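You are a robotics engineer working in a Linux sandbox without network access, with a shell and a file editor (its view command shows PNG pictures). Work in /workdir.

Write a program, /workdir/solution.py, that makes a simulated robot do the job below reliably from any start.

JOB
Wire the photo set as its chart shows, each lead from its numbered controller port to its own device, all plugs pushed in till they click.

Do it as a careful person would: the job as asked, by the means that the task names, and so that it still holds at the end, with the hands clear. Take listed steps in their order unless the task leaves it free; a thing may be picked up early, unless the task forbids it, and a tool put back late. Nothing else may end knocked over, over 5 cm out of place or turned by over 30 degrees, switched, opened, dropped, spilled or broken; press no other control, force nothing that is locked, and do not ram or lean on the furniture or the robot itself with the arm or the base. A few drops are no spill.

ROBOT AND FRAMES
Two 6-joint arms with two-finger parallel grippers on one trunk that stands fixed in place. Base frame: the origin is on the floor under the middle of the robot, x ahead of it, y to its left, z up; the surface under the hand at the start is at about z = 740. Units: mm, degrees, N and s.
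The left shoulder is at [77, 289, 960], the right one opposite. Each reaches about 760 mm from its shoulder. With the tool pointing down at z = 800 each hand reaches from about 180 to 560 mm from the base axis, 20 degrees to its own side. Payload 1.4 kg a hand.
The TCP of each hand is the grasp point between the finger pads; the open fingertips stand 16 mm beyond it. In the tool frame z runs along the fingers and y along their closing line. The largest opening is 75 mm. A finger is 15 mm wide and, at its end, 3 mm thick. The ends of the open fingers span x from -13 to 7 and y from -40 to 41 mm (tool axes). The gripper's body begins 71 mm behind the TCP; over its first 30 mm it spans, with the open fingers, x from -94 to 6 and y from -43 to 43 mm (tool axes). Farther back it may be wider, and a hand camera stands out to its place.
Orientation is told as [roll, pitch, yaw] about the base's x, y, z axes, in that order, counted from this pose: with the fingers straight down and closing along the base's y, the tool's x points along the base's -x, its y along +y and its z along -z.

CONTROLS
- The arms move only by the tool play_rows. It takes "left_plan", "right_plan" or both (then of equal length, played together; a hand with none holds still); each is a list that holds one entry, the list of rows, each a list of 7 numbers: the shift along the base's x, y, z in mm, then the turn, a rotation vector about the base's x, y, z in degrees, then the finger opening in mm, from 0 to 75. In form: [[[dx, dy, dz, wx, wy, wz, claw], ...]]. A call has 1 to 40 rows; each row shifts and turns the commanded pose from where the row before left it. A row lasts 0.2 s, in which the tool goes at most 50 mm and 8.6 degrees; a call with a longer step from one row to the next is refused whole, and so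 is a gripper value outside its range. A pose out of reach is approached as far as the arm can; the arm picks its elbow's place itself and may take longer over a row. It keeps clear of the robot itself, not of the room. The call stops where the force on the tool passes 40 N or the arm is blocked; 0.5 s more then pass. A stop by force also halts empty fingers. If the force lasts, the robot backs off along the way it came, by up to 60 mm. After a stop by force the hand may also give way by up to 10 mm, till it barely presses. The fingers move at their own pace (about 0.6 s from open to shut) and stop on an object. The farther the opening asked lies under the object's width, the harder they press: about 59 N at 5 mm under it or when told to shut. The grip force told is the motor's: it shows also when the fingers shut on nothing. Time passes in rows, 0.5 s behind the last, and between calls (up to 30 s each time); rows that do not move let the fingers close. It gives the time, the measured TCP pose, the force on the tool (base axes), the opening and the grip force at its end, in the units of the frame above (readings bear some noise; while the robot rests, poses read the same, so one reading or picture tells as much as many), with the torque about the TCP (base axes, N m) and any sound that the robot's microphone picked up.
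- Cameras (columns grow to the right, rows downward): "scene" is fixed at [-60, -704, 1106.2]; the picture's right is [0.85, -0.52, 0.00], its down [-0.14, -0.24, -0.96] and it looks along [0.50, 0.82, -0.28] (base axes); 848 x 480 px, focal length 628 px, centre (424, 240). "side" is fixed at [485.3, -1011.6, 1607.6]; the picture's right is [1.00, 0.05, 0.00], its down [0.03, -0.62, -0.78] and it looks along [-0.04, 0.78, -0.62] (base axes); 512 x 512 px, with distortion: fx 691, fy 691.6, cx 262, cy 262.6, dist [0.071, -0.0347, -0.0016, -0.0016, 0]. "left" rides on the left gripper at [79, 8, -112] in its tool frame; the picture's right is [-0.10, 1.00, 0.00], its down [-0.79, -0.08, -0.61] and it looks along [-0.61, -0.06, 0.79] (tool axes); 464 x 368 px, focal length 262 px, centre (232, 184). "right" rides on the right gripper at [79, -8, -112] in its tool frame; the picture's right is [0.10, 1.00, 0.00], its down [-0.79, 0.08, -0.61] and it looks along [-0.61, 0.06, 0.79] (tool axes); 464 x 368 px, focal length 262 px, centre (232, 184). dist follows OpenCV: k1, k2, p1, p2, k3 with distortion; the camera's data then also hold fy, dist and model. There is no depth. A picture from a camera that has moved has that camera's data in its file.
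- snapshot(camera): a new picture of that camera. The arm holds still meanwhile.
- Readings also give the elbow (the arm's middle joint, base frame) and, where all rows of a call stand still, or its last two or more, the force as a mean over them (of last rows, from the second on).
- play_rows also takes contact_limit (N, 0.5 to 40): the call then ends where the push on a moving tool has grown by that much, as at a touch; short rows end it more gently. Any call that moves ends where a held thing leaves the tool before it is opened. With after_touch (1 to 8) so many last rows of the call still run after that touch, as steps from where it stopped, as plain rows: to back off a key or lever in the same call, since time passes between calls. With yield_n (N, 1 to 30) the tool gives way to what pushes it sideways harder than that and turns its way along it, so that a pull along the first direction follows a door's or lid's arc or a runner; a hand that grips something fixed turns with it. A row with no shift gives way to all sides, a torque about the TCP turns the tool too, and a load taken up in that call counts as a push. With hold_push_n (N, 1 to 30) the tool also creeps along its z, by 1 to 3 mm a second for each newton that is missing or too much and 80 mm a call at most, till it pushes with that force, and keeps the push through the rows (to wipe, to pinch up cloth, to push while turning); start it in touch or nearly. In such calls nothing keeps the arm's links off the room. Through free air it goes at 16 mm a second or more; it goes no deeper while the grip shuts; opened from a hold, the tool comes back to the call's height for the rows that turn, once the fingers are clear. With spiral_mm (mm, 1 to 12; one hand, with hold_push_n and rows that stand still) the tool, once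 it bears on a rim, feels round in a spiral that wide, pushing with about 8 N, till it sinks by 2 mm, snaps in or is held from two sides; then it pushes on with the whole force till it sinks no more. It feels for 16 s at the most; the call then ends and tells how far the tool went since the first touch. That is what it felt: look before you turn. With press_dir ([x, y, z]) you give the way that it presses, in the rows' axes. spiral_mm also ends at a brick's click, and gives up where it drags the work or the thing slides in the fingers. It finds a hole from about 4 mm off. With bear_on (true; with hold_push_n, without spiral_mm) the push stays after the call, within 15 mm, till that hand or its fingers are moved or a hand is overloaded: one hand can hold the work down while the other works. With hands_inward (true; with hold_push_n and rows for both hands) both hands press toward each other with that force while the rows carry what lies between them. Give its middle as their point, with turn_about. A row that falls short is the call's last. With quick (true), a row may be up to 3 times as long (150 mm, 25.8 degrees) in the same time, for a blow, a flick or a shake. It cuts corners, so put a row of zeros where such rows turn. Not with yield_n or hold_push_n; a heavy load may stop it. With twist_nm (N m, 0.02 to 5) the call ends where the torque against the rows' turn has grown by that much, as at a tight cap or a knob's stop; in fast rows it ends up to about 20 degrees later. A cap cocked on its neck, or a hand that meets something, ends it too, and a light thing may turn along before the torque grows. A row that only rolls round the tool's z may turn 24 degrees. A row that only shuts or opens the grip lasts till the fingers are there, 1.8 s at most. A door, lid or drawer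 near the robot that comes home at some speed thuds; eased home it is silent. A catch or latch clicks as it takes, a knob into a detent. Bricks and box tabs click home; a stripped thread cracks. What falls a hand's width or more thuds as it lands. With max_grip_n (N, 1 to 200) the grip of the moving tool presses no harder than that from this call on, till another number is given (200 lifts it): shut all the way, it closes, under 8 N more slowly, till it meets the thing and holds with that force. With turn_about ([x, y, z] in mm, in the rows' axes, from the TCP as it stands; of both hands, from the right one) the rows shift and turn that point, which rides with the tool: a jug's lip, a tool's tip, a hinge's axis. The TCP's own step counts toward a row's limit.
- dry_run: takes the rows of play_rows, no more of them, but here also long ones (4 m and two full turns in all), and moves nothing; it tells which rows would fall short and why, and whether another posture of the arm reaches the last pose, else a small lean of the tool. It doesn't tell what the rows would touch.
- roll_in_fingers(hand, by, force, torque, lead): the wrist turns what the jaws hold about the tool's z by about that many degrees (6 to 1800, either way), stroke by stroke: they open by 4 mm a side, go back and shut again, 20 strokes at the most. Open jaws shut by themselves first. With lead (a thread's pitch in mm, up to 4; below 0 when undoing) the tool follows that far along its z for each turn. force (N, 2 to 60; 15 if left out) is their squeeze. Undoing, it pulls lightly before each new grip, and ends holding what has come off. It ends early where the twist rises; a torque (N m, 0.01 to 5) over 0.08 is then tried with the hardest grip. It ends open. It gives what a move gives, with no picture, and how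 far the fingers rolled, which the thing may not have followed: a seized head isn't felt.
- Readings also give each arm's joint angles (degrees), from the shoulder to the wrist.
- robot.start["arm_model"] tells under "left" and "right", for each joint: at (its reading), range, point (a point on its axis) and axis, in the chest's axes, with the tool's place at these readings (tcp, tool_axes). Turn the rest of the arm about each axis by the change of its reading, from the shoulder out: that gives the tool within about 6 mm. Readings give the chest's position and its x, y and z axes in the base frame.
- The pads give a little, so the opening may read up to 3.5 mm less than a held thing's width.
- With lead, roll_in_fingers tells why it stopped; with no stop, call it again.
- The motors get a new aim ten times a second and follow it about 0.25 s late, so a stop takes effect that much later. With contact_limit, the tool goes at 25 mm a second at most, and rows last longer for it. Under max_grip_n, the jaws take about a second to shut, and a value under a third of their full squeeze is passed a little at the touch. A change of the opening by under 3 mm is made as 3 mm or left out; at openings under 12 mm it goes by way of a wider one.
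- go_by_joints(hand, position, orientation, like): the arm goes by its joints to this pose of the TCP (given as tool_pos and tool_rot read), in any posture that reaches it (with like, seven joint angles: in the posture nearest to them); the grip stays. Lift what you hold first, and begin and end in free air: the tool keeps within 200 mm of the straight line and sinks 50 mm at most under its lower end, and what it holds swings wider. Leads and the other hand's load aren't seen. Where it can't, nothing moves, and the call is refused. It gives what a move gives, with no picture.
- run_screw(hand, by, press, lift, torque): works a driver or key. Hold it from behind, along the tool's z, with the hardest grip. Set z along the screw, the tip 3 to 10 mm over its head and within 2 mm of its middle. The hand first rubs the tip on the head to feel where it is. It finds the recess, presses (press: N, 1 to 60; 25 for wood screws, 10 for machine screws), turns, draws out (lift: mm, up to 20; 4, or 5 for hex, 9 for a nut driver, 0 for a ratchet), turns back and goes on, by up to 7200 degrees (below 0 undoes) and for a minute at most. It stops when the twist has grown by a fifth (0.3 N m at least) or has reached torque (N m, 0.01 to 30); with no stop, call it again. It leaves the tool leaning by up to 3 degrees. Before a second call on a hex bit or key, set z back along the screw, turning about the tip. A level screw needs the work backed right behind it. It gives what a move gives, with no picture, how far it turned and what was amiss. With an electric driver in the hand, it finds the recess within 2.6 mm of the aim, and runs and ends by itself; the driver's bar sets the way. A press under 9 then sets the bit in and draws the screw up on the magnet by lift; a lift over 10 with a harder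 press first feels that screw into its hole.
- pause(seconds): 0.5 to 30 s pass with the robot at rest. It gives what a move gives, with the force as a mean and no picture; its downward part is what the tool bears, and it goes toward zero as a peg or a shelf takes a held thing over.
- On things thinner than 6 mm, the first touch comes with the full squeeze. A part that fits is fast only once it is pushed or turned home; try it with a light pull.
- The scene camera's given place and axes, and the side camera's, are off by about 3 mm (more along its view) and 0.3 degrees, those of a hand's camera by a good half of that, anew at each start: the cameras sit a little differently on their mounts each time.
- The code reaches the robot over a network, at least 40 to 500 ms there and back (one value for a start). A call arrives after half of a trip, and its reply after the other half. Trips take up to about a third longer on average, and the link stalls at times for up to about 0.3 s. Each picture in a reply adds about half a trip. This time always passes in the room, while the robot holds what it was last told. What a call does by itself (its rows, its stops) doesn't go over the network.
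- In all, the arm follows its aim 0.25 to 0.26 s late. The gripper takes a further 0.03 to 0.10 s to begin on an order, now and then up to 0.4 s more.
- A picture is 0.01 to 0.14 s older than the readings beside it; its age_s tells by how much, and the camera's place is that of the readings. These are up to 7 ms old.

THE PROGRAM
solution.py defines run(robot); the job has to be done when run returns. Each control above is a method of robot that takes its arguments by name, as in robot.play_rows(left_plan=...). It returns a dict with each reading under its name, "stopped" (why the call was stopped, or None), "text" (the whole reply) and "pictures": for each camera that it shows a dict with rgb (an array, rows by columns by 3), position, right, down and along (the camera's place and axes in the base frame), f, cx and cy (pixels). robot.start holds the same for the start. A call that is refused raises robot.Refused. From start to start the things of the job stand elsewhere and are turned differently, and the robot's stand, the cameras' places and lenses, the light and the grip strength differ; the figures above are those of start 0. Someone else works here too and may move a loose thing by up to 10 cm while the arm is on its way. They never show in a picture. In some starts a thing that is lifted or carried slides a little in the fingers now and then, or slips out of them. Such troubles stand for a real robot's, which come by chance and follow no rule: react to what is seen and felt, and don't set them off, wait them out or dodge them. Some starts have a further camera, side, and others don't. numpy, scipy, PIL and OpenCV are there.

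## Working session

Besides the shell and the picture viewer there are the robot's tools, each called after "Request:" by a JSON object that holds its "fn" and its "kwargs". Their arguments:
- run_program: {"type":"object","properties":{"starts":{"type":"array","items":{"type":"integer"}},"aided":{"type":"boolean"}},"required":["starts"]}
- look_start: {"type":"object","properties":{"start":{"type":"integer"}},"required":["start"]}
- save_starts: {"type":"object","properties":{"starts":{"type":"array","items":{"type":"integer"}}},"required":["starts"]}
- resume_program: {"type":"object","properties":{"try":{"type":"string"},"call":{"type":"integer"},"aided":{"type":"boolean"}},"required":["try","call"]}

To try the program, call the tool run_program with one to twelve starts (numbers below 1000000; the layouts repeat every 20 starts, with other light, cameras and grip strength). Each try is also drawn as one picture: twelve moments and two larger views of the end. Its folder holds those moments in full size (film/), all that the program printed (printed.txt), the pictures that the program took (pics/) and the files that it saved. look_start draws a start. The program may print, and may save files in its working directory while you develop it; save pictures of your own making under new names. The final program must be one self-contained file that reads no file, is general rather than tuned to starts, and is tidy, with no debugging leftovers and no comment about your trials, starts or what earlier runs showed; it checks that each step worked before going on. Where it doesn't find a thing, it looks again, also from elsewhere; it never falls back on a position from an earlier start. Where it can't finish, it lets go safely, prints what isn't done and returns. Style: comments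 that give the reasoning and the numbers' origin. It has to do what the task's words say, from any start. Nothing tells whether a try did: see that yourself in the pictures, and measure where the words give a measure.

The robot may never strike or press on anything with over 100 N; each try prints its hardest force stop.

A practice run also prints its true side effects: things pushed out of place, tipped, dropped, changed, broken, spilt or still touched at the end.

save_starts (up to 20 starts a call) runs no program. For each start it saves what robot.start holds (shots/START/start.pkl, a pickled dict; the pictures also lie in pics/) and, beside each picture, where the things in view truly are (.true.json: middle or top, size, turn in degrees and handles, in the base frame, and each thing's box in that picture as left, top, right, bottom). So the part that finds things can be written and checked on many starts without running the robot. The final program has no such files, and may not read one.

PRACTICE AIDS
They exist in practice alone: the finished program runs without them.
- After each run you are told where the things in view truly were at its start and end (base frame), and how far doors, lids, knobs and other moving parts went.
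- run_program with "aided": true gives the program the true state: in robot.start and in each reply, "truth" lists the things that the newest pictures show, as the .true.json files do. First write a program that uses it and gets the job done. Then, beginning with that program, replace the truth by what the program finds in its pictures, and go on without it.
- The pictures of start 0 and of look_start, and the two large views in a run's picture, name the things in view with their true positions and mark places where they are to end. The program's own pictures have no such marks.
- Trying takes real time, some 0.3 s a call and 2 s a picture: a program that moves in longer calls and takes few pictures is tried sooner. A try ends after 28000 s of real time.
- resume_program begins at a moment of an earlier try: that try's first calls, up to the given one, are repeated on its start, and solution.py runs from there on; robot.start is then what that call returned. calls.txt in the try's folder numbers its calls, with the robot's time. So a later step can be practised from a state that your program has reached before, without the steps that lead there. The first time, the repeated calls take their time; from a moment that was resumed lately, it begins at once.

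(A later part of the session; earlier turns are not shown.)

Request:
{"fn": "run_program", "kwargs": {"starts": [240,241,242,243,244,245,246,247,248,249,250,251]}}

```text
start 240: the program ran to its end; ended at 793 s after 372 calls; force stops 0; side effects: none; picture: runs/025_start240/film.png
truly, at the start (base frame, mm): yellow lead middle [488.0, 286.0, 743.0]; yellow plug middle [459.0, 195.0, 746.0], turned 174.0 degrees; yellow plug middle [501.0, 191.0, 746.0], turned 176.0 degrees; red lead middle [421.0, 270.0, 743.0]; red plug middle [344.0, 143.0, 746.0], turned 156.0 degrees; red plug middle [386.0, 133.0, 746.0], turned 164.0 degrees; blue lead middle [310.0, -267.0, 743.0]; blue plug middle [299.0, -121.0, 746.0], turned -3.0 degrees; blue plug middle [341.0, -126.0, 746.0], turned -9.0 degrees; green lead middle [432.0, -121.0, 742.0]; green plug middle [348.0, -24.0, 746.0], turned 32.0 degrees; green plug middle [384.0, -2.0, 746.0], turned 32.0 degrees; white lead middle [354.0, -303.0, 743.0]; white plug middle [390.0, -214.0, 746.0], turned -32.0 degrees; white plug middle [424.0, -233.0, 746.0], turned -33.0 degrees
truly, at the end (base frame, mm): yellow lead middle [437.0, 108.0, 756.0]; yellow plug middle [527.0, 50.0, 770.0], turned -91.0 degrees; yellow plug middle [527.0, 170.0, 770.0], turned -89.0 degrees; red lead middle [408.0, 164.0, 750.0]; red plug middle [527.0, 10.0, 770.0], turned -91.0 degrees; red plug middle [527.0, 315.0, 770.0], turned -88.0 degrees; blue lead middle [471.0, -202.0, 759.0]; blue plug middle [527.0, -30.0, 771.0], turned 90.0 degrees; blue plug middle [527.0, -385.0, 770.0], turned -90.0 degrees; green lead middle [491.0, -168.0, 765.0]; green plug middle [528.0, -70.0, 770.0], turned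 90.0 degrees; green plug middle [529.0, -285.0, 770.0], turned -90.0 degrees; white lead middle [436.0, -141.0, 757.0]; white plug middle [529.0, -110.0, 770.0], turned -90.0 degrees; white plug middle [528.0, -190.0, 770.0], turned -90.0 degrees; chalk pack middle [435.0, -605.0, 749.0], turned 7.0 degrees
truly, parts that move: teal club box lid flap turns from 90 (shut) to 0 (open) degrees: 0 at the start, 0 to 0 on the way, 0 at the end
port 5 to timer, white: done
port 4 to camera, green: done
port 1 to turntable, yellow: done
port 2 to back light, red: done
port 3 to main light, blue: done

start 241: the program ran to its end; ended at 677 s after 351 calls; force stops 0; side effects: none; picture: runs/025_start241/film.png
truly, at the start (base frame, mm): yellow lead middle [349.0, 310.0, 743.0]; yellow plug middle [353.0, 214.0, 746.0], turned -164.0 degrees; yellow plug middle [394.0, 226.0, 746.0], turned -164.0 degrees; red lead middle [278.0, 110.0, 742.0]; red plug middle [279.0, -36.0, 746.0], turned -171.0 degrees; red plug middle [320.0, -30.0, 746.0], turned -171.0 degrees; blue lead middle [303.0, -246.0, 742.0]; blue plug middle [268.0, -105.0, 746.0], turned 6.0 degrees; blue plug middle [309.0, -101.0, 746.0], turned 6.0 degrees; green lead middle [383.0, -66.0, 742.0]; green plug middle [407.0, 60.0, 746.0], turned -20.0 degrees; green plug middle [446.0, 45.0, 746.0], turned -20.0 degrees; white lead middle [459.0, -368.0, 742.0]; white plug middle [415.0, -281.0, 746.0], turned 16.0 degrees; white plug middle [456.0, -269.0, 746.0], turned 16.0 degrees
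truly, at the end (base frame, mm): yellow lead middle [388.0, 110.0, 756.0]; yellow plug middle [477.0, 50.0, 770.0], turned -90.0 degrees; yellow plug middle [477.0, 170.0, 770.0], turned -91.0 degrees; red lead middle [357.0, 161.0, 750.0]; red plug middle [476.0, 10.0, 769.0], turned -90.0 degrees; red plug middle [476.0, 314.0, 770.0], turned -89.0 degrees; blue lead middle [369.0, -206.0, 755.0]; blue plug middle [477.0, -30.0, 770.0], turned -90.0 degrees; blue plug middle [476.0, -385.0, 770.0], turned -91.0 degrees; green lead middle [377.0, -175.0, 753.0]; green plug middle [479.0, -70.0, 770.0], turned -90.0 degrees; green plug middle [478.0, -285.0, 770.0], turned -90.0 degrees; white lead middle [385.0, -154.0, 757.0]; white plug middle [479.0, -110.0, 770.0], turned -90.0 degrees; white plug middle [477.0, -190.0, 770.0], turned -90.0 degrees; chalk pack middle [385.0, -605.0, 749.0], turned 7.0 degrees
port 5 to timer, white: done
port 4 to camera, green: done
port 1 to turntable, yellow: done
port 2 to back light, red: done
port 3 to main light, blue: done

start 242: the program ran to its end; ended at 660 s after 384 calls; force stops 0; side effects: none; picture: runs/025_start242/film.png
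truly, at the start (base frame, mm): yellow lead middle [432.0, 326.0, 743.0]; yellow plug middle [456.0, 233.0, 746.0], turned -153.0 degrees; yellow plug middle [494.0, 253.0, 746.0], turned -153.0 degrees; red lead middle [301.0, 218.0, 742.0]; red plug middle [304.0, 72.0, 746.0], turned -171.0 degrees; red plug middle [345.0, 79.0, 746.0], turned -171.0 degrees; blue lead middle [422.0, -188.0, 742.0]; blue plug middle [431.0, -51.0, 746.0], turned 3.0 degrees; blue plug middle [473.0, -48.0, 746.0], turned 3.0 degrees; green lead middle [501.0, 6.0, 742.0]; green plug middle [466.0, 129.0, 746.0], turned 7.0 degrees; green plug middle [508.0, 134.0, 746.0], turned 7.0 degrees; white lead middle [446.0, -385.0, 743.0]; white plug middle [459.0, -288.0, 746.0], turned -20.0 degrees; white plug middle [498.0, -302.0, 746.0], turned -20.0 degrees
truly, at the end (base frame, mm): yellow lead middle [438.0, 111.0, 757.0]; yellow plug middle [526.0, 50.0, 770.0], turned -90.0 degrees; yellow plug middle [526.0, 170.0, 771.0], turned -90.0 degrees; red lead middle [407.0, 164.0, 752.0]; red plug middle [526.0, 10.0, 770.0], turned -90.0 degrees; red plug middle [527.0, 315.0, 770.0], turned -90.0 degrees; blue lead middle [434.0, -203.0, 754.0]; blue plug middle [526.0, -30.0, 771.0], turned -90.0 degrees; blue plug middle [526.0, -385.0, 770.0], turned -90.0 degrees; green lead middle [500.0, -161.0, 763.0]; green plug middle [529.0, -70.0, 770.0], turned -94.0 degrees; green plug middle [528.0, -285.0, 770.0], turned -90.0 degrees; white lead middle [434.0, -152.0, 756.0]; white plug middle [528.0, -110.0, 770.0], turned -90.0 degrees; white plug middle [527.0, -190.0, 770.0], turned -90.0 degrees; chalk pack middle [435.0, -605.0, 749.0], turned 7.0 degrees
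port 5 to timer, white: done
port 4 to camera, green: done
port 1 to turntable, yellow: done
port 2 to back light, red: done
port 3 to main light, blue: done

start 243: the program ran to its end; ended at 858 s after 409 calls; force stops 0; side effects: none; picture: runs/025_start243/film.png
truly, at the start (base frame, mm): yellow lead middle [408.0, 350.0, 743.0]; yellow plug middle [387.0, 256.0, 746.0], turned -180.0 degrees; yellow plug middle [429.0, 256.0, 746.0], turned -180.0 degrees; red lead middle [339.0, 310.0, 742.0]; red plug middle [311.0, 168.0, 746.0], turned 177.0 degrees; red plug middle [353.0, 165.0, 746.0], turned 177.0 degrees; blue lead middle [442.0, -164.0, 743.0]; blue plug middle [383.0, -31.0, 746.0], turned 12.0 degrees; blue plug middle [427.0, -19.0, 746.0], turned 15.0 degrees; green lead middle [443.0, 1.0, 742.0]; green plug middle [466.0, 127.0, 746.0], turned -19.0 degrees; green plug middle [506.0, 113.0, 746.0], turned -19.0 degrees; white lead middle [511.0, -294.0, 743.0]; white plug middle [462.0, -222.0, 746.0], turned 39.0 degrees; white plug middle [495.0, -196.0, 746.0], turned 39.0 degrees
truly, at the end (base frame, mm): yellow lead middle [437.0, 210.0, 756.0]; yellow plug middle [526.0, 150.0, 770.0], turned -90.0 degrees; yellow plug middle [527.0, 270.0, 771.0], turned -89.0 degrees; red lead middle [407.0, 262.0, 750.0]; red plug middle [527.0, 110.0, 770.0], turned -90.0 degrees; red plug middle [527.0, 415.0, 770.0], turned -89.0 degrees; blue lead middle [424.0, -105.0, 757.0]; blue plug middle [526.0, 69.0, 769.0], turned -89.0 degrees; blue plug middle [527.0, -285.0, 770.0], turned -90.0 degrees; green lead middle [431.0, -75.0, 755.0]; green plug middle [529.0, 30.0, 770.0], turned -89.0 degrees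; green plug middle [528.0, -185.0, 770.0], turned -90.0 degrees; white lead middle [440.0, -65.0, 755.0]; white plug middle [529.0, -10.0, 770.0], turned -90.0 degrees; white plug middle [529.0, -90.0, 770.0], turned -90.0 degrees; chalk pack middle [435.0, -505.0, 749.0], turned 7.0 degrees
port 5 to timer, white: done
port 4 to camera, green: done
port 1 to turntable, yellow: done
port 2 to back light, red: done
port 3 to main light, blue: done

start 244: the program ran to its end; ended at 774 s after 409 calls; force stops 1, the hardest at 40 N; side effects: none; picture: runs/025_start244/film.png
truly, at the start (base frame, mm): yellow lead middle [448.0, 385.0, 743.0]; yellow plug middle [415.0, 295.0, 746.0], turned 172.0 degrees; yellow plug middle [456.0, 290.0, 746.0], turned 172.0 degrees; red lead middle [310.0, 300.0, 742.0]; red plug middle [283.0, 157.0, 746.0], turned 178.0 degrees; red plug middle [325.0, 156.0, 746.0], turned 178.0 degrees; blue lead middle [234.0, -224.0, 741.0]; blue plug middle [286.0, -88.0, 746.0], turned -29.0 degrees; blue plug middle [322.0, -109.0, 746.0], turned -29.0 degrees; green lead middle [393.0, -106.0, 742.0]; green plug middle [363.0, -39.0, 746.0], turned 25.0 degrees; green plug middle [401.0, -21.0, 746.0], turned 25.0 degrees; white lead middle [386.0, -273.0, 743.0]; white plug middle [384.0, -175.0, 746.0], turned -11.0 degrees; white plug middle [425.0, -183.0, 746.0], turned -11.0 degrees
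truly, at the end (base frame, mm): yellow lead middle [387.0, 158.0, 758.0]; yellow plug middle [477.0, 100.0, 770.0], turned -90.0 degrees; yellow plug middle [476.0, 220.0, 771.0], turned -89.0 degrees; red lead middle [358.0, 213.0, 751.0]; red plug middle [477.0, 60.0, 770.0], turned -90.0 degrees; red plug middle [477.0, 365.0, 770.0], turned -90.0 degrees; blue lead middle [369.0, -157.0, 752.0]; blue plug middle [477.0, 20.0, 770.0], turned -89.0 degrees; blue plug middle [477.0, -335.0, 770.0], turned -90.0 degrees; green lead middle [426.0, -134.0, 751.0]; green plug middle [478.0, -20.0, 770.0], turned -90.0 degrees; green plug middle [478.0, -235.0, 770.0], turned -90.0 degrees; white lead middle [391.0, -123.0, 760.0]; white plug middle [479.0, -60.0, 770.0], turned -90.0 degrees; white plug middle [479.0, -140.0, 770.0], turned -90.0 degrees; chalk pack middle [385.0, -555.0, 749.0], turned 7.0 degrees
port 5 to timer, white: done
port 4 to camera, green: done
port 1 to turntable, yellow: done
port 2 to back light, red: done
port 3 to main light, blue: done

start 245: the program ran to its end; ended at 771 s after 379 calls; force stops 0; side effects: none; picture: runs/025_start245/film.png
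truly, at the start (base frame, mm): yellow lead middle [390.0, 337.0, 743.0]; yellow plug middle [395.0, 241.0, 746.0], turned -164.0 degrees; yellow plug middle [435.0, 253.0, 746.0], turned -164.0 degrees; red lead middle [255.0, 251.0, 742.0]; red plug middle [282.0, 108.0, 746.0], turned -161.0 degrees; red plug middle [321.0, 122.0, 746.0], turned -161.0 degrees; blue lead middle [286.0, -204.0, 742.0]; blue plug middle [274.0, -58.0, 746.0], turned 2.0 degrees; blue plug middle [309.0, -63.0, 746.0], turned -10.0 degrees; green lead middle [365.0, -101.0, 742.0]; green plug middle [386.0, 25.0, 746.0], turned -19.0 degrees; green plug middle [426.0, 12.0, 746.0], turned -19.0 degrees; white lead middle [460.0, -318.0, 742.0]; white plug middle [414.0, -236.0, 746.0], turned 25.0 degrees; white plug middle [452.0, -218.0, 746.0], turned 25.0 degrees
truly, at the end (base frame, mm): yellow lead middle [387.0, 160.0, 756.0]; yellow plug middle [477.0, 100.0, 770.0], turned -90.0 degrees; yellow plug middle [476.0, 220.0, 771.0], turned -89.0 degrees; red lead middle [358.0, 213.0, 752.0]; red plug middle [477.0, 60.0, 770.0], turned -90.0 degrees; red plug middle [477.0, 365.0, 770.0], turned -89.0 degrees; blue lead middle [368.0, -156.0, 754.0]; blue plug middle [477.0, 20.0, 770.0], turned -90.0 degrees; blue plug middle [475.0, -335.0, 770.0], turned -90.0 degrees; green lead middle [366.0, -134.0, 752.0]; green plug middle [479.0, -20.0, 770.0], turned -90.0 degrees; green plug middle [479.0, -235.0, 770.0], turned -90.0 degrees; white lead middle [385.0, -104.0, 763.0]; white plug middle [479.0, -60.0, 770.0], turned -90.0 degrees; white plug middle [479.0, -140.0, 770.0], turned -90.0 degrees; chalk pack middle [385.0, -555.0, 749.0], turned 7.0 degrees
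port 5 to timer, white: done
port 4 to camera, green: done
port 1 to turntable, yellow: done
port 2 to back light, red: done
port 3 to main light, blue: done

start 246: the program ran to its end; ended at 662 s after 368 calls; force stops 0; side effects: none; picture: runs/025_start246/film.png
truly, at the start (base frame, mm): yellow lead middle [423.0, 210.0, 743.0]; yellow plug middle [423.0, 114.0, 746.0], turned -167.0 degrees; yellow plug middle [464.0, 124.0, 746.0], turned -167.0 degrees; red lead middle [326.0, 140.0, 742.0]; red plug middle [318.0, -5.0, 746.0], turned -175.0 degrees; red plug middle [360.0, -1.0, 746.0], turned -175.0 degrees; blue lead middle [402.0, -349.0, 742.0]; blue plug middle [331.0, -222.0, 746.0], turned 21.0 degrees; blue plug middle [370.0, -207.0, 746.0], turned 21.0 degrees; green lead middle [421.0, -142.0, 742.0]; green plug middle [428.0, -15.0, 746.0], turned -11.0 degrees; green plug middle [469.0, -23.0, 746.0], turned -11.0 degrees; white lead middle [503.0, -282.0, 742.0]; white plug middle [442.0, -209.0, 746.0], turned 34.0 degrees; white plug middle [477.0, -185.0, 746.0], turned 34.0 degrees
truly, at the end (base frame, mm): yellow lead middle [437.0, 110.0, 756.0]; yellow plug middle [525.0, 50.0, 770.0], turned -91.0 degrees; yellow plug middle [527.0, 170.0, 770.0], turned -89.0 degrees; red lead middle [407.0, 164.0, 752.0]; red plug middle [527.0, 10.0, 770.0], turned -91.0 degrees; red plug middle [527.0, 315.0, 769.0], turned -90.0 degrees; blue lead middle [421.0, -207.0, 754.0]; blue plug middle [525.0, -30.0, 770.0], turned -89.0 degrees; blue plug middle [527.0, -385.0, 770.0], turned -90.0 degrees; green lead middle [439.0, -175.0, 761.0]; green plug middle [529.0, -70.0, 770.0], turned -90.0 degrees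; green plug middle [528.0, -285.0, 770.0], turned -90.0 degrees; white lead middle [437.0, -164.0, 759.0]; white plug middle [529.0, -110.0, 770.0], turned -89.0 degrees; white plug middle [528.0, -190.0, 770.0], turned -90.0 degrees; chalk pack middle [435.0, -605.0, 749.0], turned 7.0 degrees
port 5 to timer, white: done
port 4 to camera, green: done
port 1 to turntable, yellow: done
port 2 to back light, red: done
port 3 to main light, blue: done

start 247: the program ran to its end; ended at 769 s after 414 calls; force stops 0; side effects: none; picture: runs/025_start247/film.png
truly, at the start (base frame, mm): yellow lead middle [406.0, 390.0, 743.0]; yellow plug middle [383.0, 296.0, 746.0], turned 179.0 degrees; yellow plug middle [425.0, 296.0, 746.0], turned 179.0 degrees; red lead middle [305.0, 258.0, 742.0]; red plug middle [332.0, 115.0, 746.0], turned -161.0 degrees; red plug middle [372.0, 129.0, 746.0], turned -161.0 degrees; blue lead middle [306.0, -139.0, 742.0]; blue plug middle [306.0, 7.0, 746.0], turned -8.0 degrees; blue plug middle [347.0, 1.0, 746.0], turned -8.0 degrees; green lead middle [438.0, -37.0, 742.0]; green plug middle [429.0, 91.0, 746.0], turned -5.0 degrees; green plug middle [470.0, 87.0, 746.0], turned -5.0 degrees; white lead middle [383.0, -264.0, 743.0]; white plug middle [403.0, -168.0, 746.0], turned -24.0 degrees; white plug middle [442.0, -186.0, 746.0], turned -24.0 degrees
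truly, at the end (base frame, mm): yellow lead middle [437.0, 209.0, 757.0]; yellow plug middle [526.0, 150.0, 769.0], turned -89.0 degrees; yellow plug middle [525.0, 270.0, 771.0], turned -89.0 degrees; red lead middle [408.0, 262.0, 750.0]; red plug middle [527.0, 110.0, 770.0], turned -90.0 degrees; red plug middle [527.0, 415.0, 770.0], turned -90.0 degrees; blue lead middle [418.0, -106.0, 754.0]; blue plug middle [527.0, 70.0, 770.0], turned -89.0 degrees; blue plug middle [526.0, -285.0, 770.0], turned -90.0 degrees; green lead middle [428.0, -78.0, 754.0]; green plug middle [529.0, 30.0, 770.0], turned -90.0 degrees; green plug middle [529.0, -185.0, 770.0], turned -90.0 degrees; white lead middle [437.0, -61.0, 756.0]; white plug middle [529.0, -10.0, 770.0], turned -90.0 degrees; white plug middle [529.0, -90.0, 770.0], turned -90.0 degrees; chalk pack middle [435.0, -505.0, 749.0], turned 7.0 degrees
port 5 to timer, white: done
port 4 to camera, green: done
port 1 to turntable, yellow: done
port 2 to back light, red: done
port 3 to main light, blue: done

start 248: the program ran to its end; ended at 802 s after 419 calls; force stops 0; side effects: none; picture: runs/025_start248/film.png
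truly, at the start (base frame, mm): yellow lead middle [358.0, 346.0, 743.0]; yellow plug middle [370.0, 251.0, 746.0], turned -160.0 degrees; yellow plug middle [410.0, 265.0, 746.0], turned -160.0 degrees; red lead middle [304.0, 243.0, 742.0]; red plug middle [284.0, 105.0, 746.0], turned 168.0 degrees; red plug middle [325.0, 96.0, 746.0], turned 168.0 degrees; blue lead middle [259.0, -125.0, 742.0]; blue plug middle [250.0, 20.0, 746.0], turned -5.0 degrees; blue plug middle [292.0, 17.0, 746.0], turned -5.0 degrees; green lead middle [401.0, -82.0, 742.0]; green plug middle [382.0, 31.0, 746.0], turned 22.0 degrees; green plug middle [421.0, 46.0, 746.0], turned 22.0 degrees; white lead middle [465.0, -228.0, 742.0]; white plug middle [419.0, -152.0, 746.0], turned 34.0 degrees; white plug middle [454.0, -128.0, 746.0], turned 34.0 degrees
truly, at the end (base frame, mm): yellow lead middle [387.0, 210.0, 757.0]; yellow plug middle [476.0, 150.0, 770.0], turned -90.0 degrees; yellow plug middle [475.0, 270.0, 771.0], turned -90.0 degrees; red lead middle [358.0, 259.0, 752.0]; red plug middle [475.0, 110.0, 771.0], turned -90.0 degrees; red plug middle [477.0, 415.0, 770.0], turned -89.0 degrees; blue lead middle [369.0, -106.0, 755.0]; blue plug middle [477.0, 70.0, 770.0], turned -90.0 degrees; blue plug middle [477.0, -285.0, 770.0], turned -91.0 degrees; green lead middle [366.0, -73.0, 752.0]; green plug middle [479.0, 30.0, 770.0], turned -90.0 degrees; green plug middle [478.0, -185.0, 770.0], turned -90.0 degrees; white lead middle [387.0, -38.0, 758.0]; white plug middle [479.0, -10.0, 770.0], turned -90.0 degrees; white plug middle [479.0, -90.0, 770.0], turned -90.0 degrees; chalk pack middle [385.0, -505.0, 749.0], turned 7.0 degrees
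truly, parts that move: teal club box lid flap turns from 90 (shut) to 0 (open) degrees: 0 at the start, 0 to 0 on the way, 0 at the end
port 5 to timer, white: done
port 4 to camera, green: done
port 1 to turntable, yellow: done
port 2 to back light, red: done
port 3 to main light, blue: done

start 249: the program ran to its end; ended at 898 s after 470 calls; force stops 0; side effects: none; picture: runs/025_start249/film.png
truly, at the start (base frame, mm): yellow lead middle [422.0, 314.0, 743.0]; yellow plug middle [378.0, 229.0, 746.0], turned 165.0 degrees; yellow plug middle [419.0, 218.0, 746.0], turned 165.0 degrees; red lead middle [354.0, 243.0, 742.0]; red plug middle [308.0, 119.0, 746.0], turned 144.0 degrees; red plug middle [342.0, 95.0, 746.0], turned 144.0 degrees; blue lead middle [353.0, -213.0, 742.0]; blue plug middle [336.0, -69.0, 746.0], turned -1.0 degrees; blue plug middle [378.0, -70.0, 746.0], turned -1.0 degrees; green lead middle [461.0, 104.0, 742.0]; green plug middle [456.0, 232.0, 746.0], turned -7.0 degrees; green plug middle [497.0, 227.0, 746.0], turned -7.0 degrees; white lead middle [431.0, -285.0, 743.0]; white plug middle [413.0, -188.0, 746.0], turned -2.0 degrees; white plug middle [455.0, -190.0, 746.0], turned -2.0 degrees
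truly, at the end (base frame, mm): yellow lead middle [472.0, 254.0, 781.0]; yellow plug middle [527.0, 151.0, 770.0], turned -93.0 degrees; yellow plug middle [526.0, 270.0, 770.0], turned -91.0 degrees; red lead middle [469.0, 278.0, 769.0]; red plug middle [527.0, 110.0, 770.0], turned 90.0 degrees; red plug middle [525.0, 414.0, 771.0], turned -89.0 degrees; blue lead middle [418.0, -105.0, 758.0]; blue plug middle [526.0, 70.0, 769.0], turned -89.0 degrees; blue plug middle [527.0, -285.0, 770.0], turned -90.0 degrees; green lead middle [420.0, -66.0, 754.0]; green plug middle [528.0, -185.0, 770.0], turned -90.0 degrees; green plug middle [529.0, 30.0, 770.0], turned 90.0 degrees; white lead middle [435.0, -51.0, 756.0]; white plug middle [529.0, -10.0, 770.0], turned -90.0 degrees; white plug middle [529.0, -90.0, 770.0], turned -90.0 degrees; chalk pack middle [435.0, -505.0, 749.0], turned 7.0 degrees
port 5 to timer, white: done
port 4 to camera, green: done
port 1 to turntable, yellow: done
port 2 to back light, red: done
port 3 to main light, blue: done

start 250: the program ran to its end; ended at 621 s after 364 calls; force stops 0; side effects: none; picture: runs/025_start250/film.png
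truly, at the start (base frame, mm): yellow lead middle [502.0, 314.0, 742.0]; yellow plug middle [451.0, 234.0, 746.0], turned 158.0 degrees; yellow plug middle [489.0, 218.0, 746.0], turned 158.0 degrees; red lead middle [387.0, 139.0, 742.0]; red plug middle [331.0, 14.0, 746.0], turned 148.0 degrees; red plug middle [367.0, -8.0, 746.0], turned 148.0 degrees; blue lead middle [280.0, -256.0, 741.0]; blue plug middle [307.0, -113.0, 746.0], turned -19.0 degrees; blue plug middle [347.0, -127.0, 746.0], turned -19.0 degrees; green lead middle [485.0, -9.0, 742.0]; green plug middle [456.0, 116.0, 746.0], turned 4.0 degrees; green plug middle [497.0, 119.0, 746.0], turned 4.0 degrees; white lead middle [438.0, -325.0, 743.0]; white plug middle [452.0, -228.0, 746.0], turned -21.0 degrees; white plug middle [492.0, -243.0, 746.0], turned -21.0 degrees
truly, at the end (base frame, mm): yellow lead middle [438.0, 115.0, 759.0]; yellow plug middle [527.0, 50.0, 770.0], turned -91.0 degrees; yellow plug middle [527.0, 170.0, 771.0], turned -90.0 degrees; red lead middle [408.0, 157.0, 750.0]; red plug middle [527.0, 10.0, 770.0], turned -90.0 degrees; red plug middle [527.0, 315.0, 770.0], turned -89.0 degrees; blue lead middle [419.0, -206.0, 754.0]; blue plug middle [527.0, -30.0, 770.0], turned -90.0 degrees; blue plug middle [526.0, -385.0, 770.0], turned -90.0 degrees; green lead middle [422.0, -176.0, 750.0]; green plug middle [528.0, -70.0, 770.0], turned -90.0 degrees; green plug middle [529.0, -285.0, 770.0], turned -90.0 degrees; white lead middle [434.0, -156.0, 756.0]; white plug middle [528.0, -110.0, 770.0], turned -90.0 degrees; white plug middle [528.0, -190.0, 770.0], turned -90.0 degrees; chalk pack middle [435.0, -605.0, 749.0], turned 7.0 degrees
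port 5 to timer, white: done
port 4 to camera, green: done
port 1 to turntable, yellow: done
port 2 to back light, red: done
port 3 to main light, blue: done

start 251: the program ran to its end; ended at 762 s after 376 calls; force stops 0; side effects: none; picture: runs/025_start251/film.png
truly, at the start (base frame, mm): yellow lead middle [494.0, 196.0, 743.0]; yellow plug middle [474.0, 102.0, 746.0], turned -179.0 degrees; yellow plug middle [516.0, 102.0, 746.0], turned -179.0 degrees; red lead middle [389.0, 190.0, 742.0]; red plug middle [325.0, 59.0, 746.0], turned 162.0 degrees; red plug middle [364.0, 46.0, 746.0], turned 162.0 degrees; blue lead middle [313.0, -420.0, 742.0]; blue plug middle [314.0, -275.0, 746.0], turned -8.0 degrees; blue plug middle [355.0, -281.0, 746.0], turned -8.0 degrees; green lead middle [506.0, -195.0, 742.0]; green plug middle [468.0, -72.0, 746.0], turned 8.0 degrees; green plug middle [510.0, -67.0, 746.0], turned 8.0 degrees; white lead middle [429.0, -450.0, 743.0]; white plug middle [392.0, -358.0, 746.0], turned 10.0 degrees; white plug middle [434.0, -351.0, 746.0], turned 10.0 degrees
truly, at the end (base frame, mm): yellow lead middle [437.0, 10.0, 757.0]; yellow plug middle [527.0, -50.0, 770.0], turned -90.0 degrees; yellow plug middle [525.0, 70.0, 771.0], turned -90.0 degrees; red lead middle [407.0, 62.0, 750.0]; red plug middle [526.0, -89.0, 770.0], turned -92.0 degrees; red plug middle [526.0, 215.0, 770.0], turned -89.0 degrees; blue lead middle [419.0, -306.0, 753.0]; blue plug middle [527.0, -130.0, 770.0], turned -91.0 degrees; blue plug middle [526.0, -485.0, 770.0], turned -90.0 degrees; green lead middle [454.0, -263.0, 760.0]; green plug middle [528.0, -170.0, 770.0], turned -90.0 degrees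; green plug middle [529.0, -385.0, 770.0], turned -90.0 degrees; white lead middle [438.0, -264.0, 757.0]; white plug middle [529.0, -210.0, 770.0], turned -90.0 degrees; white plug middle [528.0, -290.0, 770.0], turned -90.0 degrees; chalk pack middle [435.0, -705.0, 749.0], turned 7.0 degrees
port 5 to timer, white: done
port 4 to camera, green: done
port 1 to turntable, yellow: done
port 2 to back light, red: done
port 3 to main light, blue: done
```

```bash
cd /workdir; cp solution.py old/solution_025.py; cmp solution.py runs/025_start240/solution.py && echo same; ls runs | grep 025; ls runs/025_start244 runs/025_start244/film; grep -n -i -E "stop|force" runs/025_start244/calls.txt | head
```

```text
same
025_start240
025_start241
025_start242
025_start243
025_start244
025_start245
025_start246
025_start247
025_start248
025_start249
025_start250
025_start251
runs/025_start244:
calls.txt
film
film.png
pics
printed.txt
solution.py

runs/025_start244/film:
00_0s.png
01_23s.png
02_73s.png
03_98s.png
04_131s.png
05_187s.png
06_236s.png
07_330s.png
08_427s.png
09_528s.png
10_729s.png
11_774s.png
```

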